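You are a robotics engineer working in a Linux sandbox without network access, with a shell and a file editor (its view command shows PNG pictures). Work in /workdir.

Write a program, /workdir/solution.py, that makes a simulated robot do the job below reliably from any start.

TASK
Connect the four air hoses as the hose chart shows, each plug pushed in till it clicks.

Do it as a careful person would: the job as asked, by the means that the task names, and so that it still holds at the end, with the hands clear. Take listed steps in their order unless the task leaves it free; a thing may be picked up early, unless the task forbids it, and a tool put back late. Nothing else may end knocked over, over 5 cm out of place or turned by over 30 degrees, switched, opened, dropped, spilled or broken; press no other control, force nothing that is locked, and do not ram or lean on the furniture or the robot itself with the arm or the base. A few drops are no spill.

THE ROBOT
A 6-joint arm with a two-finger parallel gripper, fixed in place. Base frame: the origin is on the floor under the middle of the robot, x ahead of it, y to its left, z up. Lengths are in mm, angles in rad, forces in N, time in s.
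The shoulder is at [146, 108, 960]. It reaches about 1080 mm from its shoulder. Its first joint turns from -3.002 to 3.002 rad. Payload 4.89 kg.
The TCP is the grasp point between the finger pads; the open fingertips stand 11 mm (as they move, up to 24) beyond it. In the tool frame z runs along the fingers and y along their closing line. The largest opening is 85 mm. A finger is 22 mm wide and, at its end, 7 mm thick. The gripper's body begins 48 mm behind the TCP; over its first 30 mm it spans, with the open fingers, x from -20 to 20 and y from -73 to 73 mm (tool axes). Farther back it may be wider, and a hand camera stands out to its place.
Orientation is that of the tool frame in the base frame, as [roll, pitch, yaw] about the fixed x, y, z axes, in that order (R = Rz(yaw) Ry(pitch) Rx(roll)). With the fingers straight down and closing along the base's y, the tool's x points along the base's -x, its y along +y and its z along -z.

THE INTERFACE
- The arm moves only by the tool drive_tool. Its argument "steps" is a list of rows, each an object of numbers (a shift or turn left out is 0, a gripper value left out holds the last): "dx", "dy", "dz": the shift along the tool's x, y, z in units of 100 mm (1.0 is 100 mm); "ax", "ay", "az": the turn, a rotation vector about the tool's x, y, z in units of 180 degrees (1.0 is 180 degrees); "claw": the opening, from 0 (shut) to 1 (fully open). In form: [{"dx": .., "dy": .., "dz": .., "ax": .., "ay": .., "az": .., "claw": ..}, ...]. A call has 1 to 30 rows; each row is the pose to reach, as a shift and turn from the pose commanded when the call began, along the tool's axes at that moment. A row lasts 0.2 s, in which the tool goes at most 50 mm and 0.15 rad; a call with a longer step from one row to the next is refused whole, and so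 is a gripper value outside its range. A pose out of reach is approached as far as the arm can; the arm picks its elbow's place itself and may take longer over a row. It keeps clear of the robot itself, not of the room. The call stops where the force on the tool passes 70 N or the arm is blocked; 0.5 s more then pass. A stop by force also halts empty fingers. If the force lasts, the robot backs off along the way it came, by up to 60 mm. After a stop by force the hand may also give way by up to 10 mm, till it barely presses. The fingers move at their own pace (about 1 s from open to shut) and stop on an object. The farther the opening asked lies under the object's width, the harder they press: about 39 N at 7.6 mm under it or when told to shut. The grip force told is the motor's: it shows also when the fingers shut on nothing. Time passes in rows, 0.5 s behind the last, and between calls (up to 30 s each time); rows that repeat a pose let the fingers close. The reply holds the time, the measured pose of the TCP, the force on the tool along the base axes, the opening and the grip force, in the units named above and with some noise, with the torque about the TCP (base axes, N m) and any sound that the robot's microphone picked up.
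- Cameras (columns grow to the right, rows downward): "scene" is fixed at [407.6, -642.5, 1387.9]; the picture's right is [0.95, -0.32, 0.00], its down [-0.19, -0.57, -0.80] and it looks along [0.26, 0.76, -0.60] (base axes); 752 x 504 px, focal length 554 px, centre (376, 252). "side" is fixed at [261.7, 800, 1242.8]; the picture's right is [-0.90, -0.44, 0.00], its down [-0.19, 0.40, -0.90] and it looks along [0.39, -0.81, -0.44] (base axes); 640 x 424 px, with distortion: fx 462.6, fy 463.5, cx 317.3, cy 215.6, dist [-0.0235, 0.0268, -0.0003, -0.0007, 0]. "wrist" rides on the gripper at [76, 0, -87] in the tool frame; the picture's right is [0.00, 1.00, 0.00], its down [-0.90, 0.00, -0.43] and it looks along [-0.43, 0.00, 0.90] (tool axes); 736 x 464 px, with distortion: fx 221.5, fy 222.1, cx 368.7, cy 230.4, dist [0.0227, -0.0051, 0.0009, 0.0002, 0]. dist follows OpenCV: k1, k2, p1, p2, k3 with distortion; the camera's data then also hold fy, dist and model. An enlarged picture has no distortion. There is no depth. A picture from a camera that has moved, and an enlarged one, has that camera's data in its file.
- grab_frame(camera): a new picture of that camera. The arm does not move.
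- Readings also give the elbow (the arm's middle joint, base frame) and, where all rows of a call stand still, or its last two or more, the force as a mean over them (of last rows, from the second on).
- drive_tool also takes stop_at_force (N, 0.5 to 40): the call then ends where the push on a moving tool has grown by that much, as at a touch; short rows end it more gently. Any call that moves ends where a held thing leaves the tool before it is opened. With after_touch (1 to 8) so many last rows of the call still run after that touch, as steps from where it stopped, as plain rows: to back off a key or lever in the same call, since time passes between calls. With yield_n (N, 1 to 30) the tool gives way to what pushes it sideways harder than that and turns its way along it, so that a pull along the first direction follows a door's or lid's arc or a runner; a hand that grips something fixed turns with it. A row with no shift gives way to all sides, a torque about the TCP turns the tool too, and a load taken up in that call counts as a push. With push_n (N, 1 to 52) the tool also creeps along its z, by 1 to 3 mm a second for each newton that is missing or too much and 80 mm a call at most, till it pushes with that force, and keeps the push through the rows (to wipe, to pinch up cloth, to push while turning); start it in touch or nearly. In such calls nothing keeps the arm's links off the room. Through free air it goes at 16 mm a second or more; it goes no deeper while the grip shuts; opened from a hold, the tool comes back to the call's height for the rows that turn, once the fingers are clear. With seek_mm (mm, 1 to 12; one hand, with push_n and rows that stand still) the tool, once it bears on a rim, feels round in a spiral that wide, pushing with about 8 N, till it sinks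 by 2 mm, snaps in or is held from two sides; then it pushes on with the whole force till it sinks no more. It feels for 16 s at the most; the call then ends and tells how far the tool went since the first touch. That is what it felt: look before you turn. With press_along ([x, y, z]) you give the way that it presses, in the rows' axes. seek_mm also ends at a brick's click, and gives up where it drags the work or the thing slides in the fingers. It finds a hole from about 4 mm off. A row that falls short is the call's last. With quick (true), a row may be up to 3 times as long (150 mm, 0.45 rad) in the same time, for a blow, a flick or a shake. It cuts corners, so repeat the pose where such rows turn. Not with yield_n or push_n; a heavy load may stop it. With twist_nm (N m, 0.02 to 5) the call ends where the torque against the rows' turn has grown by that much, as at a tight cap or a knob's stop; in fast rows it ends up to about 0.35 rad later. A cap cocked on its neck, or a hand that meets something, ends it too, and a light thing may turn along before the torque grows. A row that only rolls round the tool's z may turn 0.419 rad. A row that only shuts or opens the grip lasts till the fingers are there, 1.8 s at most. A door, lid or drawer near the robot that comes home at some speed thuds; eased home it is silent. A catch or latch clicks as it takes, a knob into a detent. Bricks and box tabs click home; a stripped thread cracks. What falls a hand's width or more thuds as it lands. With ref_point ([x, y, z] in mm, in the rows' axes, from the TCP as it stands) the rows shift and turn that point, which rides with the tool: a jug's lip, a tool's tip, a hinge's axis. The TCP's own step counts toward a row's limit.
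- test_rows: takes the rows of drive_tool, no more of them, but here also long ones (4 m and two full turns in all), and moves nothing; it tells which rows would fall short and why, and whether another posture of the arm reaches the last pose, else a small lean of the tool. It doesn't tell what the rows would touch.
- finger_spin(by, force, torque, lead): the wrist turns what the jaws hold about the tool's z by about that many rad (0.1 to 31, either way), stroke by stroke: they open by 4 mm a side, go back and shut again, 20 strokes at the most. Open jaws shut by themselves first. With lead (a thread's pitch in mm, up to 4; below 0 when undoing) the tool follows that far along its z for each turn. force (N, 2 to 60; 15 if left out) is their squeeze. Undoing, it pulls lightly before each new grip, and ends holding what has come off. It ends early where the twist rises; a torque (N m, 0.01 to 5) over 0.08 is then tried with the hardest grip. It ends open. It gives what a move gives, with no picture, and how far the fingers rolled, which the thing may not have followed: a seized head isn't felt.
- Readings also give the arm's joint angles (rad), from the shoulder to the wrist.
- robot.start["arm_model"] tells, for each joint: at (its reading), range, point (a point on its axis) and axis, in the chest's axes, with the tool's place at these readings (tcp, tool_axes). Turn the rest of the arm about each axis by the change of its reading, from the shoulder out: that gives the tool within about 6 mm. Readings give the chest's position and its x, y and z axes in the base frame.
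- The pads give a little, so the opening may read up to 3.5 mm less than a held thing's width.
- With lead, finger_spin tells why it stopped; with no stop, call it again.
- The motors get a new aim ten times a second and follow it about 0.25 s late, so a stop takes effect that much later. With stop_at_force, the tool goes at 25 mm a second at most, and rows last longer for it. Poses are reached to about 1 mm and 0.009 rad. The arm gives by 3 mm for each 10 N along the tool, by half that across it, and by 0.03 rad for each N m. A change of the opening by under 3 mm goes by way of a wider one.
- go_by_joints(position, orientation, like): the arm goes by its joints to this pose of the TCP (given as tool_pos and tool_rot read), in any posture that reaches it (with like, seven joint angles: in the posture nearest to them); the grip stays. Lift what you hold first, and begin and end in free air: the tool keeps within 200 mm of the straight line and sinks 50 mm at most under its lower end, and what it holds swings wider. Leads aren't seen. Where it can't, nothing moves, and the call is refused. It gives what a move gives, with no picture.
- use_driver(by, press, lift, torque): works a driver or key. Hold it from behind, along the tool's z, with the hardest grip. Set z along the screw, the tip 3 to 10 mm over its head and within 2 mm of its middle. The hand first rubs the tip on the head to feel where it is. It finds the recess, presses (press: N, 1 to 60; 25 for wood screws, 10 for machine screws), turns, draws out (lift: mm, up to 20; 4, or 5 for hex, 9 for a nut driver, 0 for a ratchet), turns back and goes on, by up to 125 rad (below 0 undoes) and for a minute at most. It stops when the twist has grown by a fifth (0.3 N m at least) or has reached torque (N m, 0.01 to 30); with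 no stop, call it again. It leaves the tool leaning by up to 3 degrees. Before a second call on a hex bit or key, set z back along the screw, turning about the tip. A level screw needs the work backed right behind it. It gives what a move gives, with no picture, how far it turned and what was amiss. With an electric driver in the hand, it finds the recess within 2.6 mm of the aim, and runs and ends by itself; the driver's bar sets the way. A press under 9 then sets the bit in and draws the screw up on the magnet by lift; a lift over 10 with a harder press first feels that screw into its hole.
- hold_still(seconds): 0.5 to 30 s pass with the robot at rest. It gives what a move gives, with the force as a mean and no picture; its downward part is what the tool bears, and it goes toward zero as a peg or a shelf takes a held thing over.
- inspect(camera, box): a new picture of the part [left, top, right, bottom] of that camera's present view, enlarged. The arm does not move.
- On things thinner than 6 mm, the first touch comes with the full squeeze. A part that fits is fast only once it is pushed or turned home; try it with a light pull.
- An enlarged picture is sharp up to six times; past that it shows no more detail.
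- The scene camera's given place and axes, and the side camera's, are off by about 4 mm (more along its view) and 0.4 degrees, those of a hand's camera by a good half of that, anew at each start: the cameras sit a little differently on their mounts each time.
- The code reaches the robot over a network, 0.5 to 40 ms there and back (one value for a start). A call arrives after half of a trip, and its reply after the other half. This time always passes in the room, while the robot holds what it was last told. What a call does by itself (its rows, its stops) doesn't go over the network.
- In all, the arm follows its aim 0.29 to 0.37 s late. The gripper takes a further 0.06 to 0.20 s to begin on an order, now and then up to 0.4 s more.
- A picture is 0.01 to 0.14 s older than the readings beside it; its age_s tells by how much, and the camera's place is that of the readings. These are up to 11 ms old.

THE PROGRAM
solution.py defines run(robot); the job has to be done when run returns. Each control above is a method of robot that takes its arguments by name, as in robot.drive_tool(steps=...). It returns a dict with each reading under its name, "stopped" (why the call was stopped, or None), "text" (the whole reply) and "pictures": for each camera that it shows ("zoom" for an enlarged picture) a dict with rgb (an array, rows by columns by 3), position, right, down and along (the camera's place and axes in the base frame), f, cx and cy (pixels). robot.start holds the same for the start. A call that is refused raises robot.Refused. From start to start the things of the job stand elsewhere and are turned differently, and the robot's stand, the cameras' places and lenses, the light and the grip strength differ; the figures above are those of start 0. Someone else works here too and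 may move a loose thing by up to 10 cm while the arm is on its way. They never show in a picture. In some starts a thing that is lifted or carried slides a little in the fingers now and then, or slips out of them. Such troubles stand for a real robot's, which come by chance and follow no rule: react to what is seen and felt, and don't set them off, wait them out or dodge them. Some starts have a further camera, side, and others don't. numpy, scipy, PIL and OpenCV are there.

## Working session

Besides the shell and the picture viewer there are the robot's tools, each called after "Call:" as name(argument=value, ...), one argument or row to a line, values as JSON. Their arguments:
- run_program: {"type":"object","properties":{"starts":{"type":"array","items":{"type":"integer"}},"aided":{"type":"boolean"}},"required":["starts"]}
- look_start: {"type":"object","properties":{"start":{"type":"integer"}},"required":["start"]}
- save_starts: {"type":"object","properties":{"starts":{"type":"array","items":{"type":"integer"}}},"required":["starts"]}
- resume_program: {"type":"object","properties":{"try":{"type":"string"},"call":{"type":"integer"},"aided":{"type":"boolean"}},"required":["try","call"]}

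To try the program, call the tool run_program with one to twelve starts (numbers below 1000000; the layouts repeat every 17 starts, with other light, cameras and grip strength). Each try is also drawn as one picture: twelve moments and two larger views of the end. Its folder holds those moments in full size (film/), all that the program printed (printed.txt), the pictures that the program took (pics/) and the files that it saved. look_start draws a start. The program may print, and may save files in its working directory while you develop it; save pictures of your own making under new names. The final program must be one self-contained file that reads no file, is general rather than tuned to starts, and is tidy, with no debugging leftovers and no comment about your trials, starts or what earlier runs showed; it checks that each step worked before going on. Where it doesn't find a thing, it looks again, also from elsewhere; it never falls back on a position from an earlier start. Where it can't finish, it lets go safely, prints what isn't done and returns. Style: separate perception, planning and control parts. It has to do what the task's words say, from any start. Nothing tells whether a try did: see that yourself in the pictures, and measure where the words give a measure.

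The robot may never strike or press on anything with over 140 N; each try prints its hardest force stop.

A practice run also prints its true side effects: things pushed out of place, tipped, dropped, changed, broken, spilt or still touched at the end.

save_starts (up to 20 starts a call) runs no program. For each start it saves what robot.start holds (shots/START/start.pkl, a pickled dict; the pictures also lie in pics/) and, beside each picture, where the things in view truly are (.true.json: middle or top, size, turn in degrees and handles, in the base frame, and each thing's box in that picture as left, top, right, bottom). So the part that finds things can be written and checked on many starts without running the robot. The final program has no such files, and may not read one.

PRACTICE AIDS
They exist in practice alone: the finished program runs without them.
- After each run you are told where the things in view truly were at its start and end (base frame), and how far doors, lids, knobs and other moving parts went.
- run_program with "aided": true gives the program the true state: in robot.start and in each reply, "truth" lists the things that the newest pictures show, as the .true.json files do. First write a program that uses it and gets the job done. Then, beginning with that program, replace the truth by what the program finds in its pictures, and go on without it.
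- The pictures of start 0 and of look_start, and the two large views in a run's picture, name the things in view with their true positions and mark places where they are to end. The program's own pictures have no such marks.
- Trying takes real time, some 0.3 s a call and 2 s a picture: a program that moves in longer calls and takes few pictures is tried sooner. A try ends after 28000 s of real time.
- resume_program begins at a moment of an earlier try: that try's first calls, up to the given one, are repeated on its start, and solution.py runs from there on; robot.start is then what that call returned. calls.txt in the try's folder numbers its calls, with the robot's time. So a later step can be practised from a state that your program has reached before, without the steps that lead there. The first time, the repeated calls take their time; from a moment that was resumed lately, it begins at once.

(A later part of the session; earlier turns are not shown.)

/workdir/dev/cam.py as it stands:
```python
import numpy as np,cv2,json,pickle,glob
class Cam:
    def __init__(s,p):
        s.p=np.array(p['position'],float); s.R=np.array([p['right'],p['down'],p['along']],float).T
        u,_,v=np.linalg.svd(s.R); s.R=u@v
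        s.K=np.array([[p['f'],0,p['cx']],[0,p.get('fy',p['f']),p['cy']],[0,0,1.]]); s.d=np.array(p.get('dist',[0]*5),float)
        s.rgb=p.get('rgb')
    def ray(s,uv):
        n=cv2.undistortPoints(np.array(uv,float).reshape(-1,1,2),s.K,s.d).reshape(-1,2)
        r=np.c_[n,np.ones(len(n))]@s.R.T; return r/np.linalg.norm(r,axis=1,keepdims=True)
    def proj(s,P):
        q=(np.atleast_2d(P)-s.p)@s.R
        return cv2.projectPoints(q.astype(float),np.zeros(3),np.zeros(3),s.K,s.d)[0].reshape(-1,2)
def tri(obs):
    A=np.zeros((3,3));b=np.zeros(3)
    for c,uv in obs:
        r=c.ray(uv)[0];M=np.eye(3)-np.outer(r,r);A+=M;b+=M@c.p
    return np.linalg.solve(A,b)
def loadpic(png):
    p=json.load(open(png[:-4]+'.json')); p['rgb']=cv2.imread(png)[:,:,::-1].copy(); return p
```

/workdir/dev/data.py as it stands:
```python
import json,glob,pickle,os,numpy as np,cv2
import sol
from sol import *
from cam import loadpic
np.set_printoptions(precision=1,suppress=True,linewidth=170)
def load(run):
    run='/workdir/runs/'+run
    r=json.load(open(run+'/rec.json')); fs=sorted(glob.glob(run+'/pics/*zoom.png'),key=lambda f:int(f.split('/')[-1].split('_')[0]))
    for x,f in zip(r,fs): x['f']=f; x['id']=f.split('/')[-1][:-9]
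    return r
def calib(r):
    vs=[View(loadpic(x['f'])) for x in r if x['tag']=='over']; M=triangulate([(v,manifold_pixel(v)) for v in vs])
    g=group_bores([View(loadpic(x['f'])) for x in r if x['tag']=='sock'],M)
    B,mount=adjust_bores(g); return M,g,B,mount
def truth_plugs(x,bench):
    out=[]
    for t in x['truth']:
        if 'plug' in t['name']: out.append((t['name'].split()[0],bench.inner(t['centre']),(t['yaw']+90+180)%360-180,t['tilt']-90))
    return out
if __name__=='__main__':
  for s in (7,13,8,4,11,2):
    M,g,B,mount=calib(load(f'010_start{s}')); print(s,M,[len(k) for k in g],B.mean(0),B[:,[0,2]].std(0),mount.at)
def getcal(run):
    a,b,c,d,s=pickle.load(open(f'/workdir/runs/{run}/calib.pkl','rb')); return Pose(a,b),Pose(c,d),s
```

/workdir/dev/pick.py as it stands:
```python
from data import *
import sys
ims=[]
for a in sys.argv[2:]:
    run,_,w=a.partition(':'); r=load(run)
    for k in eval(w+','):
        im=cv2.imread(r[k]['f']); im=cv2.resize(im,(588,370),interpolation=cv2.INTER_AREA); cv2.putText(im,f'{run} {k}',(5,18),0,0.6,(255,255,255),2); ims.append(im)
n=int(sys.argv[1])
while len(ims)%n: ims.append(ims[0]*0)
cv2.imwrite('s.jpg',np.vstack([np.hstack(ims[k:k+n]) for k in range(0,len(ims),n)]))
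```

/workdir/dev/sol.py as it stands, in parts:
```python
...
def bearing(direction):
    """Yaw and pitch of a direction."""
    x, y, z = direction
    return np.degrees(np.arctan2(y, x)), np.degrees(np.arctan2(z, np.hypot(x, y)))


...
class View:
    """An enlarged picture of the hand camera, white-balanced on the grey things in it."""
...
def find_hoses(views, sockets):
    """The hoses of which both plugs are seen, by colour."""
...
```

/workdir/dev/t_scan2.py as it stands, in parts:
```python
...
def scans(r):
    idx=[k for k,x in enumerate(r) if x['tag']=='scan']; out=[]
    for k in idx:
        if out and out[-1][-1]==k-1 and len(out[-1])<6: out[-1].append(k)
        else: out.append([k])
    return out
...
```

Call:
run_program(
  starts=[62,64,66,69,73,75,76,80],
  aided=true,
)

```text
start 62: the program ran to its end; ended at 1618 s after 929 calls; force stops 0; side effects: none; picture: runs/015_start62/film.png
truly, at the start (base frame, mm): blue air hose middle [675.0, 442.0, 744.0]; blue hose plug middle [804.0, 439.0, 748.0], turned -119.0 degrees; blue hose plug middle [745.0, 334.0, 748.0], turned -119.0 degrees; yellow air hose middle [647.0, 132.0, 746.0]; yellow hose plug middle [748.0, 219.0, 748.0], turned -74.0 degrees; yellow hose plug middle [764.0, 109.0, 748.0], turned -71.0 degrees; red air hose middle [655.0, 13.0, 746.0]; red hose plug middle [773.0, 55.0, 749.0], turned -100.0 degrees; red hose plug middle [764.0, -60.0, 748.0], turned -97.0 degrees; green air hose middle [604.0, -263.0, 744.0]; green hose plug middle [657.0, -146.0, 748.0], turned -52.0 degrees; green hose plug middle [731.0, -241.0, 748.0], turned -52.0 degrees; gold heel piece middle [528.0, -603.0, 754.0], turned -90.0 degrees
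truly, at the end (base frame, mm): blue air hose middle [747.0, 248.0, 767.0]; blue hose plug middle [848.0, 364.0, 785.0], turned -89.0 degrees; blue hose plug middle [848.0, 130.0, 785.0], turned -91.0 degrees; yellow air hose middle [738.0, 165.0, 768.0]; yellow hose plug middle [848.0, 250.0, 784.0], turned -90.0 degrees; yellow hose plug middle [848.0, 80.0, 785.0], turned -90.0 degrees; red air hose middle [738.0, -55.0, 767.0]; red hose plug middle [848.0, 30.0, 785.0], turned -90.0 degrees; red hose plug middle [848.0, -140.0, 785.0], turned -90.0 degrees; green air hose middle [746.0, -136.0, 772.0]; green hose plug middle [848.0, -20.0, 785.0], turned -89.0 degrees; green hose plug middle [848.0, -254.0, 785.0], turned -92.0 degrees
All four hoses are connected.
r103 (MOVE g-322) (MOVE r30)(DROP)!isootf b425 b305 y245 g-220 r-134(DROP)!isootf g-385 g-265 [2]* y330 yh369 y442 y448 y454 y458 y458 r-240 yh158 r-267<thud> r-252 rh-272 r-91 [3]* y135(DROP)!isootf [4]* rh-135 r-135 [0]* [1](HALF) 9.6* [5]* [7]~* [6]* | -0.3 0.2 -0.6 -1.0 -1.3 -1.1 -1.2 -1.7 t=1637

start 64: the program ran to its end; ended at 1583 s after 904 calls; force stops 1, the hardest at 70 N; side effects: none; picture: runs/015_start64/film.png
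truly, at the start (base frame, mm): blue air hose middle [575.0, 458.0, 744.0]; blue hose plug middle [679.0, 534.0, 748.0], turned -81.0 degrees; blue hose plug middle [697.0, 415.0, 748.0], turned -81.0 degrees; yellow air hose middle [592.0, 244.0, 746.0]; yellow hose plug middle [675.0, 352.0, 748.0], turned -65.0 degrees; yellow hose plug middle [722.0, 217.0, 748.0], turned -74.0 degrees; red air hose middle [589.0, 235.0, 744.0]; red hose plug middle [713.0, 259.0, 748.0], turned -106.0 degrees; red hose plug middle [686.0, 157.0, 748.0], turned -101.0 degrees; green air hose middle [539.0, -13.0, 744.0]; green hose plug middle [668.0, -20.0, 748.0], turned -121.0 degrees; green hose plug middle [607.0, -123.0, 748.0], turned -121.0 degrees
truly, at the end (base frame, mm): blue air hose middle [695.0, 398.0, 774.0]; blue hose plug middle [798.0, 515.0, 785.0], turned -89.0 degrees; blue hose plug middle [798.0, 281.0, 785.0], turned -91.0 degrees; yellow air hose middle [682.0, 301.0, 761.0]; yellow hose plug middle [798.0, 400.0, 785.0], turned -90.0 degrees; yellow hose plug middle [772.0, 167.0, 748.0], turned -117.0 degrees; red air hose middle [683.0, 173.0, 755.0]; red hose plug middle [797.0, 181.0, 784.0], turned -91.0 degrees; red hose plug middle [771.0, 204.0, 751.0], turned -50.0 degrees; green air hose middle [696.0, 14.0, 771.0]; green hose plug middle [798.0, 130.0, 785.0], turned -90.0 degrees; green hose plug middle [798.0, -104.0, 785.0], turned -91.0 degrees
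Not done: the yellow plug isn't home in the manifold 1 socket.
Not done: the red plug isn't home in the blow gun socket.
(MOVE b318) b426 b321 (MOVE r21) yh40 y214 yh40!tflos y160(DROP)!isootf y160 b493 rh36!tflos rh36!tflos g-385 g-265 yh-42!tflos yh-42!tflos [4]* y240 yh40!tflos yh40!tflos yh40!tflos y160(DROP)!isootf y160 y160 y160 yh160(DROP)!isootf yh-86!tflos yh40!tflos [2]* [0]* [1]* [5](HALF) 4.4* [7]* | -0.8 -0.8 -0.7 None 0.7 -1.1 None -0.8 | -0.7 -0.8 -0.7 None 0.9 -1.2 None -1.1 | -1.0 -0.7 -0.7 None 0.8 -1.4 None -1.1 | -0.9 -0.9 -0.9 None 0.8 -1.5 None -1.0 t=1622

start 66: the program ran to its end; ended at 764 s after 469 calls; force stops 0; side effects: none; picture: runs/015_start66/film.png
truly, at the start (base frame, mm): blue air hose middle [618.0, 341.0, 744.0]; blue hose plug middle [724.0, 414.0, 748.0], turned -83.0 degrees; blue hose plug middle [739.0, 295.0, 748.0], turned -83.0 degrees; yellow air hose middle [613.0, 173.0, 744.0]; yellow hose plug middle [729.0, 230.0, 748.0], turned -92.0 degrees; yellow hose plug middle [725.0, 110.0, 748.0], turned -92.0 degrees; red air hose middle [564.0, -7.0, 744.0]; red hose plug middle [688.0, 29.0, 748.0], turned -102.0 degrees; red hose plug middle [663.0, -89.0, 748.0], turned -102.0 degrees; green air hose middle [563.0, -256.0, 744.0]; green hose plug middle [632.0, -147.0, 748.0], turned -60.0 degrees; green hose plug middle [692.0, -251.0, 748.0], turned -60.0 degrees
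truly, at the end (base frame, mm): blue air hose middle [696.0, 248.0, 772.0]; blue hose plug middle [798.0, 365.0, 785.0], turned -89.0 degrees; blue hose plug middle [798.0, 131.0, 785.0], turned -91.0 degrees; yellow air hose middle [689.0, 165.0, 766.0]; yellow hose plug middle [798.0, 250.0, 785.0], turned -90.0 degrees; yellow hose plug middle [798.0, 80.0, 785.0], turned -90.0 degrees; red air hose middle [689.0, -55.0, 767.0]; red hose plug middle [798.0, 30.0, 785.0], turned -90.0 degrees; red hose plug middle [798.0, -140.0, 785.0], turned -90.0 degrees; green air hose middle [696.0, -137.0, 772.0]; green hose plug middle [798.0, -20.0, 785.0], turned -90.0 degrees; green hose plug middle [798.0, -255.0, 785.0], turned -90.0 degrees
All four hoses are connected.
b265 g-385!tpiwiws (MOVE g-278)!tpiwiws gh-385!tpiwiws (MOVE b412)(DROP)!isootf g-385 g-265 [3]* y135 [4]* r-135 [2](HALF) 6.7* [0]* [1]* [5]* [7]* [6]* | -0.1 0.2 0.3 0.2 0.1 -0.2 -0.1 -0.3 t=823

start 69: the program ran to its end; ended at 770 s after 460 calls; force stops 0; side effects: none; picture: runs/015_start69/film.png
truly, at the start (base frame, mm): blue air hose middle [510.0, 469.0, 744.0]; blue hose plug middle [639.0, 471.0, 748.0], turned -117.0 degrees; blue hose plug middle [585.0, 364.0, 748.0], turned -117.0 degrees; yellow air hose middle [527.0, 263.0, 744.0]; yellow hose plug middle [650.0, 304.0, 748.0], turned -99.0 degrees; yellow hose plug middle [630.0, 185.0, 748.0], turned -99.0 degrees; red air hose middle [533.0, 27.0, 744.0]; red hose plug middle [627.0, 115.0, 748.0], turned -75.0 degrees; red hose plug middle [659.0, 0.0, 748.0], turned -75.0 degrees; green air hose middle [578.0, -224.0, 744.0]; green hose plug middle [658.0, -123.0, 748.0], turned -66.0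 degrees; green hose plug middle [707.0, -233.0, 748.0], turned -66.0 degrees
truly, at the end (base frame, mm): blue air hose middle [646.0, 348.0, 772.0]; blue hose plug middle [748.0, 465.0, 785.0], turned -89.0 degrees; blue hose plug middle [748.0, 231.0, 785.0], turned -91.0 degrees; yellow air hose middle [639.0, 265.0, 767.0]; yellow hose plug middle [748.0, 350.0, 785.0], turned -90.0 degrees; yellow hose plug middle [748.0, 180.0, 785.0], turned -90.0 degrees; red air hose middle [639.0, 45.0, 767.0]; red hose plug middle [748.0, 130.0, 785.0], turned -90.0 degrees; red hose plug middle [748.0, -40.0, 785.0], turned -90.0 degrees; green air hose middle [646.0, -37.0, 771.0]; green hose plug middle [748.0, 80.0, 785.0], turned -89.0 degrees; green hose plug middle [748.0, -154.0, 785.0], turned -91.0 degrees
All four hoses are connected.
(MOVE r-201) b385 (MOVE g-250)(DROP)!isootf b265 [3](DROP)!isootf [3]* y135(DROP)!isootf [4]~* r-135 [2]* [0]* [1]* [5]* [7](HALF) 6.0* [6]* | 0.2 0.5 0.2 -0.0 0.3 -0.1 -0.4 -0.2 t=777

start 73: the program ran to its end; ended at 1133 s after 652 calls; force stops 0; side effects: none; picture: runs/015_start73/film.png
truly, at the start (base frame, mm): blue air hose middle [565.0, 357.0, 742.0]; blue hose plug middle [686.0, 404.0, 748.0], turned -96.0 degrees; blue hose plug middle [672.0, 287.0, 749.0], turned -96.0 degrees; yellow air hose middle [666.0, 243.0, 744.0]; yellow hose plug middle [765.0, 325.0, 748.0], turned -78.0 degrees; yellow hose plug middle [790.0, 208.0, 748.0], turned -78.0 degrees; red air hose middle [636.0, 35.0, 744.0]; red hose plug middle [703.0, 145.0, 748.0], turned -59.0 degrees; red hose plug middle [765.0, 41.0, 748.0], turned -59.0 degrees; green air hose middle [635.0, -128.0, 744.0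]; green hose plug middle [726.0, -37.0, 748.0], turned -73.0 degrees; green hose plug middle [762.0, -152.0, 748.0], turned -73.0 degrees
truly, at the end (base frame, mm): blue air hose middle [746.0, 348.0, 772.0]; blue hose plug middle [848.0, 465.0, 785.0], turned -90.0 degrees; blue hose plug middle [848.0, 231.0, 785.0], turned -91.0 degrees; yellow air hose middle [739.0, 265.0, 767.0]; yellow hose plug middle [848.0, 350.0, 785.0], turned -90.0 degrees; yellow hose plug middle [848.0, 180.0, 785.0], turned -90.0 degrees; red air hose middle [739.0, 45.0, 767.0]; red hose plug middle [848.0, 130.0, 785.0], turned -90.0 degrees; red hose plug middle [848.0, -40.0, 785.0], turned -90.0 degrees; green air hose middle [746.0, -37.0, 772.0]; green hose plug middle [848.0, 80.0, 785.0], turned -89.0 degrees; green hose plug middle [848.0, -155.0, 784.0], turned -91.0 degrees
All four hoses are connected.
(MOVE r-201) (MOVE r-78) b341 b221 b385 r-20 r-119 b265 g-385 g-265 [3]* y135 [4]* r-135 [2]* [0](DROP)!isootf [0](DROP)!isootf bh227 [0]* [1]* [5]* [7](HALF) 5.4* [6]* | -0.8 -0.3 -0.4 -0.2 -0.4 -0.8 -0.7 -0.6 t=1095

start 75: the program ran to its end; ended at 1214 s after 716 calls; force stops 0; side effects: none; picture: runs/015_start75/film.png
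truly, at the start (base frame, mm): blue air hose middle [601.0, 335.0, 744.0]; blue hose plug middle [729.0, 321.0, 748.0], turned -124.0 degrees; blue hose plug middle [662.0, 221.0, 748.0], turned -124.0 degrees; yellow air hose middle [608.0, 16.0, 749.0]; yellow hose plug middle [677.0, 129.0, 749.0], turned -57.0 degrees; yellow hose plug middle [741.0, 9.0, 749.0], turned -68.0 degrees; red air hose middle [598.0, 18.0, 744.0]; red hose plug middle [719.0, 71.0, 748.0], turned -92.0 degrees; red hose plug middle [704.0, -43.0, 748.0], turned -89.0 degrees; green air hose middle [589.0, -137.0, 744.0]; green hose plug middle [710.0, -92.0, 748.0], turned -98.0 degrees; green hose plug middle [694.0, -211.0, 748.0], turned -98.0 degrees
truly, at the end (base frame, mm): blue air hose middle [696.0, 298.0, 772.0]; blue hose plug middle [798.0, 415.0, 785.0], turned -90.0 degrees; blue hose plug middle [798.0, 180.0, 785.0], turned -91.0 degrees; yellow air hose middle [689.0, 216.0, 766.0]; yellow hose plug middle [798.0, 300.0, 785.0], turned -90.0 degrees; yellow hose plug middle [798.0, 130.0, 785.0], turned -90.0 degrees; red air hose middle [689.0, -5.0, 767.0]; red hose plug middle [798.0, 80.0, 785.0], turned -90.0 degrees; red hose plug middle [798.0, -90.0, 785.0], turned -90.0 degrees; green air hose middle [696.0, -87.0, 772.0]; green hose plug middle [798.0, 30.0, 785.0], turned -90.0 degrees; green hose plug middle [798.0, -205.0, 785.0], turned -91.0 degrees
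All four hoses are connected.
b325 b205 y115 yh25 b385(DROP)!isootf b265 (MOVE b340)(DROP)!isootf y160 yh40 g-220 r-40 g-385 g-265 (MOVE y103) [3](DROP)!isootf [3](HALF) 5.1* y135 [4]* r-135 [2]* [0]* [1]* [5]* [7]* [6]* | -0.8 -0.4 -0.8 -0.7 -0.6 -0.6 -0.4 -0.6 t=1200

start 76: the program ran to its end; ended at 820 s after 484 calls; force stops 0; side effects: none; picture: runs/015_start76/film.png
truly, at the start (base frame, mm): blue air hose middle [573.0, 413.0, 744.0]; blue hose plug middle [659.0, 509.0, 748.0], turned -70.0 degrees; blue hose plug middle [701.0, 396.0, 748.0], turned -70.0 degrees; yellow air hose middle [515.0, 251.0, 744.0]; yellow hose plug middle [638.0, 288.0, 748.0], turned -101.0 degrees; yellow hose plug middle [615.0, 171.0, 748.0], turned -101.0 degrees; red air hose middle [532.0, 92.0, 744.0]; red hose plug middle [659.0, 115.0, 748.0], turned -108.0 degrees; red hose plug middle [623.0, 1.0, 748.0], turned -107.0 degrees; green air hose middle [558.0, -131.0, 744.0]; green hose plug middle [685.0, -114.0, 748.0], turned -110.0 degrees; green hose plug middle [644.0, -227.0, 748.0], turned -110.0 degrees
truly, at the end (base frame, mm): blue air hose middle [646.0, 348.0, 772.0]; blue hose plug middle [748.0, 465.0, 785.0], turned -89.0 degrees; blue hose plug middle [748.0, 231.0, 785.0], turned -92.0 degrees; yellow air hose middle [639.0, 265.0, 767.0]; yellow hose plug middle [748.0, 350.0, 785.0], turned -90.0 degrees; yellow hose plug middle [748.0, 180.0, 785.0], turned -90.0 degrees; red air hose middle [638.0, 45.0, 767.0]; red hose plug middle [748.0, 130.0, 785.0], turned -90.0 degrees; red hose plug middle [748.0, -40.0, 785.0], turned -90.0 degrees; green air hose middle [646.0, -37.0, 772.0]; green hose plug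 middle [748.0, 80.0, 785.0], turned -89.0 degrees; green hose plug middle [748.0, -155.0, 785.0], turned -91.0 degrees
All four hoses are connected.
b265 (MOVE g-290) y40 [3](DROP)!isootf [3]* y135 (MOVE r-166) [4]* [2]* [0]* [1](DROP)!isootf [1]* [5]~(HALF) 4.5* [7]* [6](DROP)!isootf [6]* | -0.0 -0.2 -0.1 -0.2 -0.3 -0.7 -0.3 -0.2 t=821

start 80: the program ran to its end; ended at 812 s after 477 calls; force stops 0; side effects: none; picture: runs/015_start80/film.png
truly, at the start (base frame, mm): blue air hose middle [571.0, 445.0, 744.0]; blue hose plug middle [677.0, 517.0, 748.0], turned -84.0 degrees; blue hose plug middle [691.0, 398.0, 748.0], turned -84.0 degrees; yellow air hose middle [592.0, 275.0, 744.0]; yellow hose plug middle [712.0, 322.0, 748.0], turned -96.0 degrees; yellow hose plug middle [699.0, 203.0, 748.0], turned -96.0 degrees; red air hose middle [584.0, 75.0, 744.0]; red hose plug middle [702.0, 124.0, 748.0], turned -94.0 degrees; red hose plug middle [693.0, 5.0, 748.0], turned -97.0 degrees; green air hose middle [582.0, -66.0, 744.0]; green hose plug middle [713.0, -71.0, 748.0], turned -118.0 degrees; green hose plug middle [651.0, -174.0, 748.0], turned -120.0 degrees
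truly, at the end (base frame, mm): blue air hose middle [696.0, 349.0, 771.0]; blue hose plug middle [798.0, 465.0, 785.0], turned -90.0 degrees; blue hose plug middle [798.0, 231.0, 785.0], turned -91.0 degrees; yellow air hose middle [689.0, 265.0, 766.0]; yellow hose plug middle [798.0, 350.0, 785.0], turned -90.0 degrees; yellow hose plug middle [798.0, 180.0, 785.0], turned -90.0 degrees; red air hose middle [689.0, 44.0, 767.0]; red hose plug middle [798.0, 130.0, 785.0], turned -90.0 degrees; red hose plug middle [798.0, -40.0, 785.0], turned -90.0 degrees; green air hose middle [696.0, -38.0, 772.0]; green hose plug middle [798.0, 80.0, 785.0], turned -89.0 degrees; green hose plug middle [798.0, -155.0, 785.0], turned -91.0 degrees
All four hoses are connected.
b265 g-385(DROP)!isootf g-265 [3]* y135 [4](DROP)!isootf [4]* r-135 [2](HALF) 6.7* [0]* [1]* [5]* [7]* [6](DROP)!isootf [6]* | 0.2 0.2 0.3 -0.0 -0.5 -0.1 -0.3 -0.6 t=775
```

```bash
cd /workdir/runs && grep -E "^SCENE|^SHIFT|^CONNECT|SETBACK|lying|FAULT" 015_start66/log.txt | head -26 | cut -c1-170; cd ../dev; python pick.py 3 015_start66:23,30,37,51,58,22
```

```text
SCENE 10 b[(-86,360,6),(-72,240,8)]y[(-82,174,8),(-86,54,8)]r[(-123,-27,8),(-148,-144,8)]g[(-181,-202,10),(-120,-307,3)] []
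SHIFT blue [-72.  240.    8.5] behind 0.0 to [-115.   265.     8.5] 30
  lying 16 [-72.  240.    8.5] [8. 0.] -> [-73.4 240.    8. ] [6.6 0.8] TRUE [-73.6 240.4   8.6] yaw 7.0 pitch 0
SCENE 17 b[(-90,357,8),(-112,264,8)]y[(-82,174,8),(-86,54,8)]r[(-123,-27,8),(-148,-144,8)]g[(-181,-202,10),(-122,-304,16)] []
SHIFT green [-123.  -304.9   16.8] behind 0.0 to [-115.  -385.     8.5] 30
  lying 23 [-123.  -304.9   16.8] [32.  8.] -> None TRUE [-120.7 -305.6    8.6] yaw 30.0 pitch 0
  SETBACK the plug isn't where it was seen
  FAULT move green [-123.  -304.9   16.8] [-185.  -278.3    8.5]
  lying 30 [-123.  -304.9   16.8] [32.  8.] -> None TRUE [-120.7 -305.6    8.6] yaw 30.0 pitch 0
  SETBACK the plug isn't where it was seen
SCENE 31 b[(-90,358,8),(-112,264,8)]y[(-82,174,8),(-86,54,8)]r[(-124,-26,8),(-148,-144,8)]g[(-181,-202,10),(-124,-304,16)] []
SHIFT green [-125.  -304.9   16.8] behind 44.0 to [-115.  -385.     8.5] 37
  lying 37 [-125.  -304.9   16.8] [32.  8.] -> None TRUE [-120.7 -305.6    8.6] yaw 30.0 pitch 0
  SETBACK the plug isn't where it was seen
  FAULT move blue [-90.  357.9   8.5] [-171.5  412.2    8.5]
  lying 44 [-90.  357.9   8.5] [-4. -0.] -> [-91.6 358.1   7.7] [-7.3  1.2] TRUE [-92.6 358.4   8.6] yaw -7.0 pitch 0
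  FAULT drop 0.2580210488919654
  SETBACK it slipped out of the fingers
SCENE 45 b[(-108,373,8),(-112,264,8)]y[(-82,174,8),(-86,54,8)]r[(-123,-27,8),(-148,-144,8)]g[(-181,-202,10),(-121,-307,4)] []
SHIFT green [-121.5 -307.9    4.1] behind 0.0 to [-115.  -385.     8.5] 30
  lying 51 [-121.5 -307.9    4.1] [28. -8.] -> [-121.3 -306.4    8.6] [29.6 -0.4] TRUE [-120.7 -305.6    8.6] yaw 30.0 pitch 0
SCENE 52 b[(-108,373,8),(-112,264,8)]y[(-82,174,8),(-86,54,8)]r[(-124,-26,8),(-148,-144,8)]g[(-181,-202,10),(-114,-386,8)] []
SHIFT green [-181.4 -202.1   10.4] behind 0.0 to [-115.  -265.     8.5] 30
  lying 58 [-181.4 -202.1   10.4] [32.  8.] -> [-180.8 -202.5    8.2] [30.3 -1.1] TRUE [-180.7 -201.6    8.6] yaw 30.0 pitch 0
SCENE 59 b[(-108,373,8),(-112,264,8)]y[(-82,174,8),(-86,54,8)]r[(-124,-26,8),(-148,-144,8)]g[(-114,-266,8),(-114,-386,8)] []
CONNECT yellow [-86.   54.    8.5] manifold 1 45
```

View /workdir/dev/s.jpg

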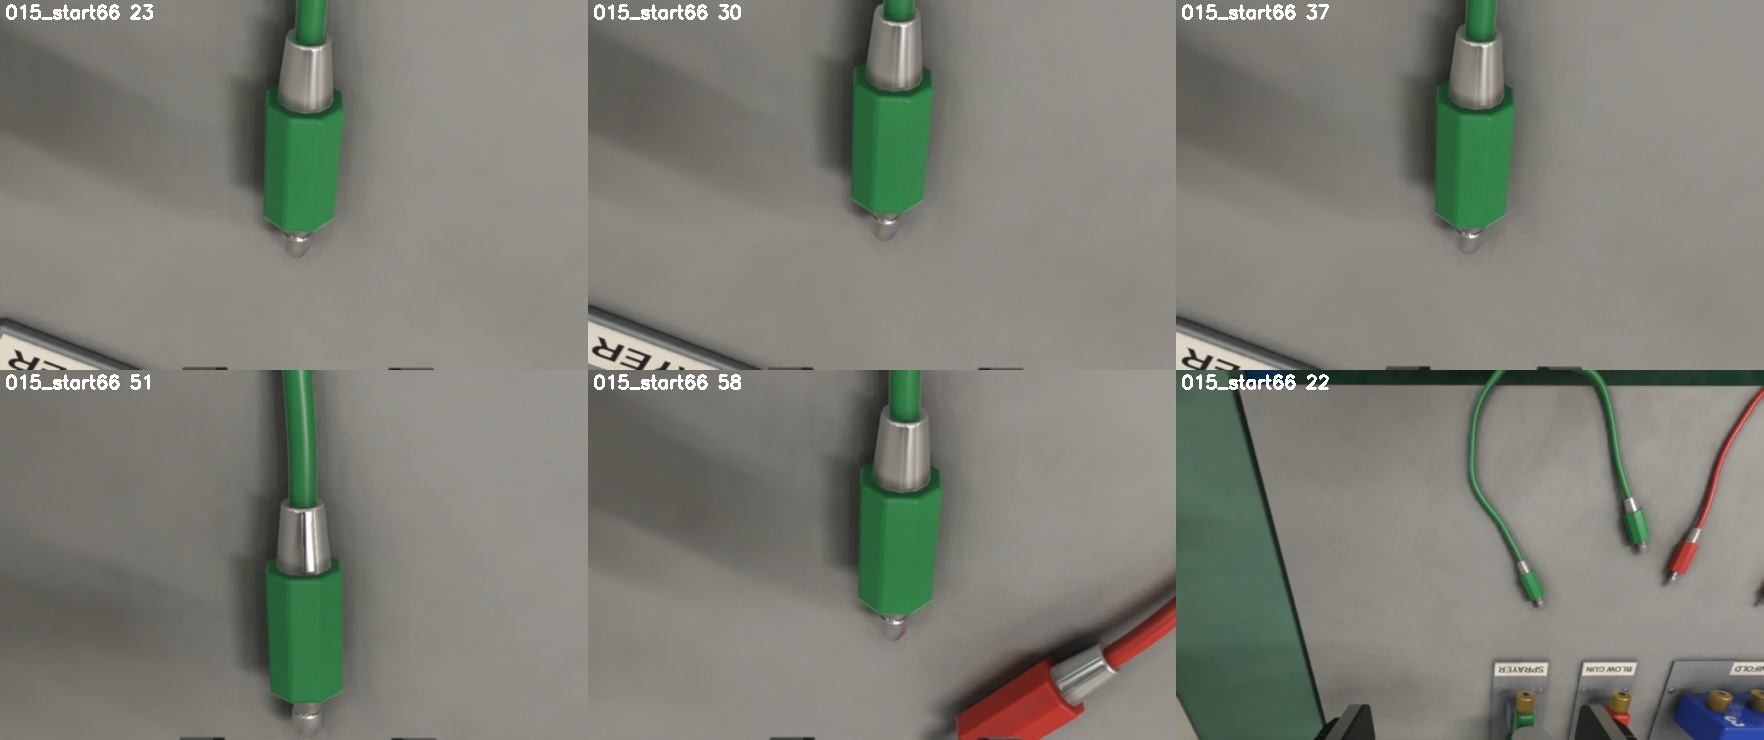

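```bash
cd /workdir/dev && cat > t_rough.py <<'E'
from data import *
from t_scan2 import scans
import sys,glob
E_=[]
for d in sorted(glob.glob('/workdir/runs/01[35]_start*')):
    run=d.split('/')[-1]; r=load(run); G=scans(r)
    if not G: continue
    bench,mount,socks=getcal(run)
    for g in (G[0],G[1],G[len(G)//2]):
        H=find_hoses([View(loadpic(r[k]['f']),bench,mount) for k in g],socks)
        tp=list({tuple(t[1]):t for k in g for t in truth_plugs(r[k],bench)}.values())
        for c,p,yaw,pitch in tp:
            if c not in H: print('MISS',run,g[0],c); continue
            q=min(H[c].plugs,key=lambda q:np.linalg.norm(q.at-p)); e=np.r_[q.at-p,(bearing(q.axes[:,0])[0]-yaw+180)%360-180,bearing(q.axes[:,0])[1]-pitch]; E_.append(e)
            if np.abs(e[:3]).max()>4.5 or np.abs(e[3:]).max()>10: print(run,g[0],c,p,e)
E_=np.array(E_); print(len(E_),E_.mean(0),E_.std(0),np.percentile(np.abs(E_),99,axis=0))
E
time python t_rough.py
```

```text
013_start35 54 green [ -56. -389.    7.] [-0.5  2.9  7.   4.   8. ]
013_start37 17 blue [-140.9  313.4    6.3] [ 0.9 -1.4  4.7  2.  -0. ]
013_start37 81 red [-98.6 -33.5   6.3] [0.2 0.6 4.9 3.  8. ]
015_start62 130 green [-115.5 -387.2    6.4] [-0.5 -0.6  4.6 -2.  -0. ]
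015_start66 10 green [-120.7 -305.6    8.6] [ 0.5 -1.5 -5.4 -2.  -8. ]
015_start66 17 green [-120.7 -305.6    8.6] [-2.2  0.7  8.2  2.   8. ]
456 [ 1.2 -0.5  0.9 -0.1  0.5] [1.2 1.1 1.2 1.4 1.9] [3.6 3.2 4.6 3.4 8. ]
real	4m19.521s
user	4m38.491s
sys	0m30.598s
```

```bash
cd /workdir/runs && grep -E "^SCENE|^SHIFT|^CONNECT|SETBACK|FAULT" 015_start64/log.txt | head -48 | cut -c1-150; grep -B7 -A3 -E "passed|70 N|blocked" 015_start64/log.txt | cut -c1-190 | head -30; cd ../dev; python t_scan2.py "015_start64:[0,3,4,5,6,8,10,14,16]" > /dev/null
```

```text
  FAULT move blue [-132.   328.     8.5] [-190.   317.8    8.5]
SCENE 17 b[(-183,321,8),(-130,216,8)]y[(-135,147,8),(-88,12,8)]r[(-98,52,8),(-125,-49,8)]g[(-143,-226,8),(-205,-328,8)] ['y/r']
SHIFT blue [-184.   321.6    8.5] behind 0.0 to [-115.   426.     8.5] 30
SCENE 24 b[(-112,426,6),(-132,222,8)]y[(-135,147,8),(-88,12,8)]r[(-98,52,8),(-124,-50,8)]g[(-143,-226,8),(-205,-328,8)] ['y/r']
SHIFT blue [-132.   222.     8.5] behind 0.0 to [-115.   321.     8.5] 30
  FAULT move red [-124.   -50.     8.5] [-114.5   20.6    8.5]
SCENE 38 b[(-114,424,8),(-112,320,8)]y[(-134,148,8),(-86,8,8)]r[(-99,52,8),(-118,18,8)]g[(-143,-226,8),(-205,-328,8)] []
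SHIFT yellow [-86.    8.4   8.5] behind 76.0 to [-115.    40.     8.5] 50
SCENE 45 b[(-114,424,8),(-112,320,8)]y[(-134,148,8),(-86,4,8)]r[(-99,52,8),(-118,14,8)]g[(-143,-226,8),(-205,-328,8)] ['y/r']
SHIFT yellow [-134.   148.     8.5] behind 0.0 to [-115.   214.     8.5] 30
SCENE 52 b[(-114,424,8),(-112,320,8)]y[(-110,214,8),(-89,0,8)]r[(-104,58,8),(-118,24,11)]g[(-143,-225,8),(-205,-328,8)] []
SHIFT yellow [-89.9   0.7   8.5] behind 84.0 to [-115.    40.     8.5] 54
  SETBACK the fingers landed on something
SCENE 59 b[(-114,424,8),(-112,320,8)]y[(-110,214,8),(-90,2,8)]r[(-104,58,8),(-117,24,11)]g[(-143,-226,8),(-205,-328,8)] []
SHIFT yellow [-110.   214.     8.5] behind 0.0 to [-115.   160.     8.5] 30
  FAULT drop 0.9770417706056664
  SETBACK it slipped out of the fingers
SCENE 66 b[(-114,424,8),(-112,320,8)]y[(-106,166,8),(-89,2,8)]r[(-105,61,8),(-118,25,8)]g[(-143,-226,8),(-206,-329,8)] []
SHIFT yellow [-106.   166.     8.5] behind 0.0 to [-115.   160.     8.5] 30
SCENE 73 b[(-114,424,8),(-112,320,8)]y[(-110,160,8),(-89,2,8)]r[(-105,61,8),(-120,25,11)]g[(-143,-226,8),(-205,-328,8)] ['r/y', 'y/r']
SHIFT blue [-114.   424.     8.5] behind 0.0 to [-115.   493.     8.5] 30
SCENE 80 b[(-114,492,8),(-111,320,8)]y[(-110,160,8),(-89,2,8)]r[(-105,61,8),(-118,25,8)]g[(-143,-226,8),(-205,-328,8)] []
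SHIFT red [-105.5   61.3    8.5] behind 44.0 to [-115.    36.3    8.5] 46
  SETBACK the fingers landed on something
SCENE 87 b[(-114,492,8),(-111,320,8)]y[(-108,162,8),(-89,2,8)]r[(-105,61,8),(-120,25,8)]g[(-143,-226,8),(-205,-328,8)] []
SHIFT red [-105.5   61.3    8.5] behind 52.0 to [-115.    36.3    8.5] 47
  SETBACK the fingers landed on something
SCENE 94 b[(-114,492,8),(-111,320,8)]y[(-108,162,8),(-89,2,8)]r[(-105,61,8),(-120,25,8)]g[(-143,-226,8),(-205,-328,11)] []
SHIFT green [-205.7 -328.9   11. ] behind 0.0 to [-115.  -385.     8.5] 30
SCENE 101 b[(-114,492,8),(-111,320,8)]y[(-108,162,8),(-89,2,8)]r[(-105,61,8),(-120,25,8)]g[(-134,-223,11),(-116,-388,8)] []
SHIFT green [-134.  -223.6   11. ] behind 0.0 to [-115.  -265.     8.5] 30
SCENE 108 b[(-114,492,8),(-111,320,8)]y[(-108,162,8),(-89,2,8)]r[(-105,61,8),(-120,26,8)]g[(-114,-266,11),(-116,-386,11)] []
SHIFT yellow [-89.9   2.6   8.5] behind 84.0 to [-89.9 -42.4   8.5] 52
  SETBACK the fingers landed on something
SCENE 115 b[(-114,492,8),(-111,320,8)]y[(-108,162,8),(-89,2,8)]r[(-105,61,8),(-120,25,8)]g[(-114,-266,11),(-116,-388,8)] []
SHIFT yellow [-89.9   2.6   8.5] behind 92.0 to [-89.9 -42.4   8.5] 53
  SETBACK the fingers landed on something
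SCENE 122 b[(-114,492,8),(-111,320,8)]y[(-108,162,8),(-90,4,8)]r[(-105,61,8),(-120,25,8)]g[(-114,-266,11),(-116,-388,8)] []
CONNECT red [-105.5   61.3    8.5] manifold 2 45
SCENE 130 b[(-114,492,8),(-111,320,8)]y[(-125,134,8),(-39,-30,8)]r[(-15,-24,45),(-78,-30,11)]g[(-114,-266,11),(-116,-388,8)] ['r/y']
SHIFT yellow [-125.4  134.6    8.5] behind 0.0 to [-115.   240.     8.5] 30
SCENE 137 b[(-114,492,8),(-111,320,8)]y[(-50,146,8),(-55,-38,8)]r[(-15,-24,45),(-65,-1,11)]g[(-114,-266,11),(-116,-388,8)] []
SHIFT yellow [-55.8 -38.6   8.5] behind 52.0 to [-115.    40.     8.5] 83
  SETBACK the fingers landed on something
SCENE 144 b[(-114,492,8),(-111,320,8)]y[(-50,146,8),(-45,-40,8)]r[(-15,-24,45),(-56,-4,11)]g[(-114,-266,11),(-116,-388,8)] []
SHIFT yellow [-45.8 -40.9   8.5] behind 60.0 to [-115.    40.     8.5] 85
  SETBACK the fingers landed on something
SCENE 151 b[(-114,492,8),(-111,320,8)]y[(-49,145,8),(-41,-41,8)]r[(-15,-24,45),(-53,-5,11)]g[(-114,-268,8),(-116,-388,8)] []
    211.6 [-159.9   -8.5   98.7] [-0.3, -0.3, 0.0] 15.8   
    214.5 [-158.4   -9.2   45.1] [0.2, -0.7, -0.7] 15.8   
    216.4 [-157.8   -9.    27.6] [0.2, -0.6, 4.2] 15.8   
    217.5 [-158.    -9.3   26.9] [-3.1, -1.6, 10.8] 15.8   
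    218.7 [-158.    -9.2   26.9] [-4.2, -1.1, 14.4] 15.8   
    219.8 [-158.1   -9.2   26.8] [-4.2, -1.9, 18.8] 15.8   
    220.9 [-158.    -9.2   26.7] [-5.4, -2.5, 22.7] 15.8   
    221.8 [-157.7   -8.8   23.8] [-0.4, -0.4, 3.2] 6.6  stopped in row 1: the force on the tool passed its limit at 70 N (the readings are from after the stop); the c 
    224.5 [-157.6   -8.8   68.7] [0.8, 0.3, -0.7] 6.6   
    227.8 [-191.4   39.4   69.5] [-0.3, -0.4, -0.2] 6.6   
    230.4 [-190.9   41.2   27.4] [-0.1, 0.2, 0.3] 6.6   
```

View /workdir/dev/s.jpg

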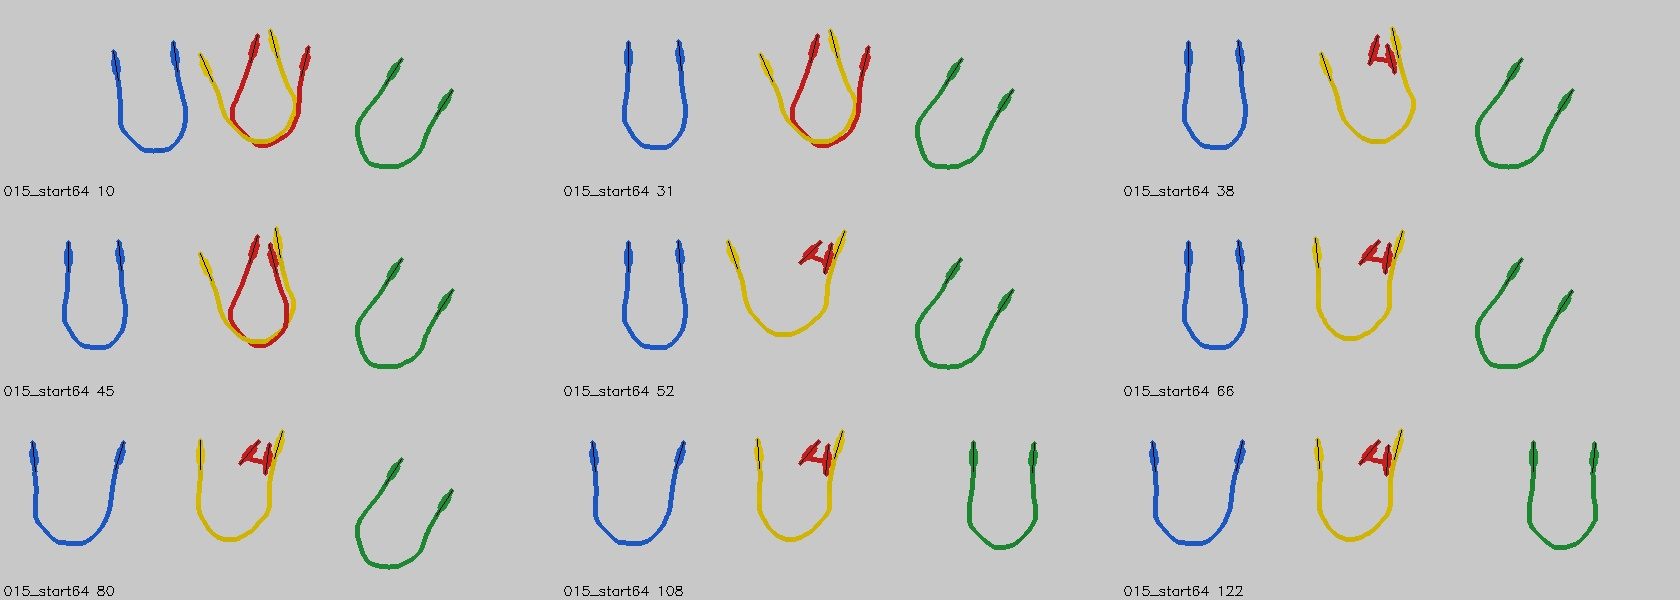

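```bash
cd /workdir/runs && grep -E "^SCENE|^SHIFT|^CONNECT|SETBACK|FAULT" 015_start62/log.txt | head -56 | cut -c1-150; cd ../dev; python t_scan2.py "015_start62:[0,1,3,6,7,8,10,11,12,13,18,20]" > /dev/null; python - <<'E'
import glob,re,numpy as np
F=[]
for f in glob.glob('/workdir/runs/01[2345]_start*/log.txt'):
    for l in open(f):
        m=re.match(r'\s+[\d.]+ \[(.*?)\] \[(.*?)\] ([\d.]+)',l)
        if m:
            p=np.array(m[1].split(),float); fo=np.array(m[2].split(','),float)
            if p[2]<31: F.append((fo[2],p[2],float(m[3]),f[14:25]))
F.sort(reverse=True); print(len(F),[(float(a),float(b),c,d) for a,b,c,d in F[:22]])
E
```

```text
SCENE 10 b[(-58,381,8),(-116,276,8)]y[(-113,163,8),(-95,53,8)]r[(-87,-1,8),(-96,-116,8)]g[(-203,-204,6),(-132,-298,8)] ['r/y', 'y/r']
SHIFT red [-87.9  -1.6   8.8] behind 0.0 to [-87.9 103.3   8.5] 39
  FAULT move green [-132.  -298.     8.5] [ -70.  -322.1    8.5]
  FAULT move red [-80.  104.    8.5] [-113.4   29.7    8.5]
  FAULT drop 0.48766613095626976
  SETBACK it slipped out of the fingers
SCENE 31 b[(-58,381,8),(-115,276,6)]y[(-113,161,8),(-96,44,8)]r[(-90,76,8),(-96,-108,8)]g[(-200,-184,6),(-74,-320,11)] ['y/r']
SHIFT blue [-58.2 381.1   8.5] behind 0.0 to [-115.   425.     8.5] 30
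SCENE 38 b[(-112,424,6),(-117,280,6)]y[(-113,161,8),(-96,44,8)]r[(-90,76,8),(-96,-108,8)]g[(-200,-184,6),(-74,-320,11)] ['y/r']
SHIFT blue [-117.9  280.6    6. ] behind 0.0 to [-115.   305.     8.5] 30
SCENE 45 b[(-112,424,6),(-112,304,6)]y[(-112,162,8),(-96,44,8)]r[(-90,76,8),(-97,-109,8)]g[(-200,-184,6),(-74,-320,11)] ['y/r']
SHIFT yellow [-112.   162.     8.5] behind 0.0 to [-115.   245.     8.5] 30
SCENE 52 b[(-112,424,6),(-112,304,6)]y[(-114,244,8),(-93,54,8)]r[(-89,75,8),(-98,-108,8)]g[(-200,-184,6),(-74,-322,8)] ['y/r']
SHIFT green [-200.3 -184.2    6. ] behind 0.0 to [-115.  -220.     8.5] 30
SCENE 59 b[(-112,424,6),(-114,304,8)]y[(-114,244,8),(-94,55,11)]r[(-90,76,8),(-98,-108,8)]g[(-112,-219,8),(-74,-320,8)] ['y/r']
SHIFT red [ -98.  -108.     8.5] behind 0.0 to [-115.  -134.     8.5] 30
  FAULT drop 0.7531963016506438
  SETBACK it slipped out of the fingers
SCENE 66 b[(-112,424,8),(-114,304,8)]y[(-113,243,8),(-92,54,8)]r[(-91,77,8),(-106,-128,8)]g[(-112,-219,8),(-76,-320,11)] ['y/r']
SHIFT green [ -76. -320.   11.] behind 0.0 to [-115.  -385.     8.5] 30
SCENE 73 b[(-112,424,6),(-114,304,8)]y[(-114,242,8),(-92,54,8)]r[(-91,77,8),(-105,-129,8)]g[(-112,-219,8),(-116,-388,11)] ['y/r']
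SHIFT green [-112.  -219.6    8.5] behind 0.0 to [-115.  -265.     8.5] 30
SCENE 80 b[(-112,424,6),(-114,304,8)]y[(-114,242,8),(-91,52,8)]r[(-91,77,8),(-105,-129,8)]g[(-112,-268,8),(-115,-387,11)] ['y/r']
CONNECT blue [-114.   304.     8.5] manifold IN 45
SCENE 88 b[(-121,302,8),(-15,74,45)]y[(-114,242,8),(-91,52,8)]r[(-91,76,6),(-106,-128,8)]g[(-112,-268,8),(-116,-388,11)] ['b/y', 'b/r', 'y/r']
SHIFT yellow [-114.2  242.8    8.5] behind 0.0 to [-115.   329.9    8.5] 39
SCENE 95 b[(-142,338,8),(-15,74,45)]y[(-105,329,6),(-118,57,13)]r[(-101,98,11),(-105,-129,8)]g[(-112,-266,11),(-115,-387,11)] ['b/y', 'b/y', 'b/y', 'b
SHIFT yellow [-105.8  329.1    6. ] behind 100.0 to [-115.   369.1    8.5] 54
SCENE 102 b[(-45,235,8),(-15,74,45)]y[(-116,378,6),(-168,116,13)]r[(-160,175,8),(-106,-126,8)]g[(-112,-268,8),(-115,-387,11)] ['b/y', 'b/r', 'y/r']
SHIFT yellow [-116.  378.    6.] behind 0.0 to [-115.   442.     8.5] 30
SCENE 109 b[(-40,236,8),(-15,74,45)]y[(-86,330,6),(-166,122,11)]r[(-163,180,8),(-105,-124,8)]g[(-112,-268,8),(-116,-388,11)] ['b/y', 'b/r', 'y/r']
SHIFT yellow [-86. 330.   6.] behind 0.0 to [-115.   448.3    8.5] 30
SCENE 116 b[(-40,236,8),(-15,74,45)]y[(-110,414,8),(-170,126,11)]r[(-164,185,11),(-105,-120,8)]g[(-112,-268,8),(-115,-387,11)] ['b/y', 'b/r', 'y/r']
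SHIFT yellow [-110.   414.     8.5] behind 0.0 to [-115.   454.     8.5] 30
SCENE 123 b[(-38,238,8),(-15,74,45)]y[(-104,406,6),(-168,130,10)]r[(-165,190,11),(-106,-120,8)]g[(-112,-268,8),(-115,-387,11)] ['b/y', 'b/r', 'y/r']
SHIFT yellow [-104.  406.    6.] behind 0.0 to [-115.   458.3    8.5] 30
SCENE 130 b[(-37,239,8),(-15,74,45)]y[(-102,418,6),(-169,131,11)]r[(-165,190,11),(-105,-118,8)]g[(-112,-268,8),(-115,-387,11)] ['b/y', 'b/r', 'y/r']
SHIFT yellow [-102.  418.    6.] behind 0.0 to [-115.   458.     8.5] 30
SCENE 137 b[(-37,239,8),(-15,74,45)]y[(-108,412,6),(-167,135,11)]r[(-165,190,10),(-105,-118,8)]g[(-112,-268,8),(-115,-387,11)] ['b/y', 'b/r', 'y/r']
SHIFT red [-105.7 -118.9    8.5] behind 0.0 to [-115.  -240.     8.5] 39
SCENE 144 b[(-52,226,8),(-15,74,45)]y[(-111,327,8),(-168,26,11)]r[(-177,86,10),(-103,-227,8)]g[(-114,-272,11),(-115,-387,11)] ['b/r', 'y/r']
SHIFT yellow [-168.7   26.9   11.6] behind 100.0 to [-115.   158.     8.5] 72
SCENE 151 b[(-53,225,8),(-15,74,45)]y[(-102,294,8),(-116,143,8)]r[(-171,82,10),(-103,-227,8)]g[(-114,-272,11),(-116,-388,11)] ['y/b', 'b/r']
SHIFT red [-103.8 -227.1    8.5] behind 0.0 to [-115.  -267.1    8.5] 42
SCENE 158 b[(-59,221,8),(-15,74,45)]y[(-102,294,8),(-120,132,8)]r[(-165,68,8),(-74,-212,8)]g[(-114,-270,11),(-115,-387,11)] ['y/b', 'b/r']
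SHIFT red [ -74.  -212.     8.5] behind 0.0 to [-115.  -252.     8.5] 42
SCENE 165 b[(-60,220,8),(-15,74,45)]y[(-102,294,8),(-120,132,8)]r[(-166,66,10),(-106,-232,8)]g[(-112,-272,8),(-114,-388,8)] ['y/b', 'b/r']
SHIFT red [-106.  -232.     8.5] behind 52.0 to [-115.  -272.     8.5] 47
SCENE 172 b[(-60,220,8),(-16,74,46)]y[(-102,294,8),(-120,131,8)]r[(-116,-190,8),(-118,-280,11)]g[(-113,-258,8),(-114,-388,8)] ['y/b', 'r/g']
SHIFT red [-116.1 -190.6    8.5] behind 0.0 to [-115.   -91.1    8.5] 30
SCENE 179 b[(-60,220,8),(-16,74,46)]y[(-102,294,8),(-120,131,8)]r[(-111,-90,8),(-118,-278,11)]g[(-114,-258,11),(-114,-388,8)] ['y/b', 'r/g']
CONNECT yellow [-120.   131.6    8.5] manifold 1 69
SCENE 187 b[(-60,220,8),(-15,74,45)]y[(-111,246,8),(-15,24,45)]r[(-112,-91,8),(-117,-278,11)]g[(-114,-258,11),(-114,-388,8)] ['r/g']
SHIFT yellow [-111.4  246.6    8.5] behind 0.0 to [-85.  135.    8.5] 39
  FAULT drop 0.9693537319728522
  SETBACK it slipped out of the fingers
1816 [(22.7, 26.7, 15.8, '015_start64'), (18.8, 26.8, 15.8, '015_start64'), (14.4, 26.9, 15.8, '015_start64'), (10.8, 26.9, 15.8, '015_start64'), (4.2, 27.6, 15.8, '015_start64'), (3.5, 27.8, 17.2, '012_start17'), (3.5, 27.1, 16.3, '013_start48'), (3.4, 27.5, 17.0, '014_start54'), (3.2, 30.6, 5.2, '015_start62'), (3.2, 23.8, 6.6, '015_start64'), (3.0, 29.2, 16.4, '015_start64'), (3.0, 28.2, 16.7, '013_start37'), (3.0, 27.9, 17.1, '014_start55'), (2.8, 29.2, 17.3, '015_start69'), (2.8, 28.8, 16.9, '015_start75'), (2.8, 28.5, 16.7, '012_start20'), (2.7, 27.3, 16.4, '014_start54'), (2.5, 29.8, 17.9, '012_start17'), (2.5, 28.2, 16.5, '013_start37'), (2.5, 27.5, 16.7, '014_start54'), (2.3, 28.4, 16.6, '013_start39'), (2.3, 28.3, 16.4, '012_start24')]
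```

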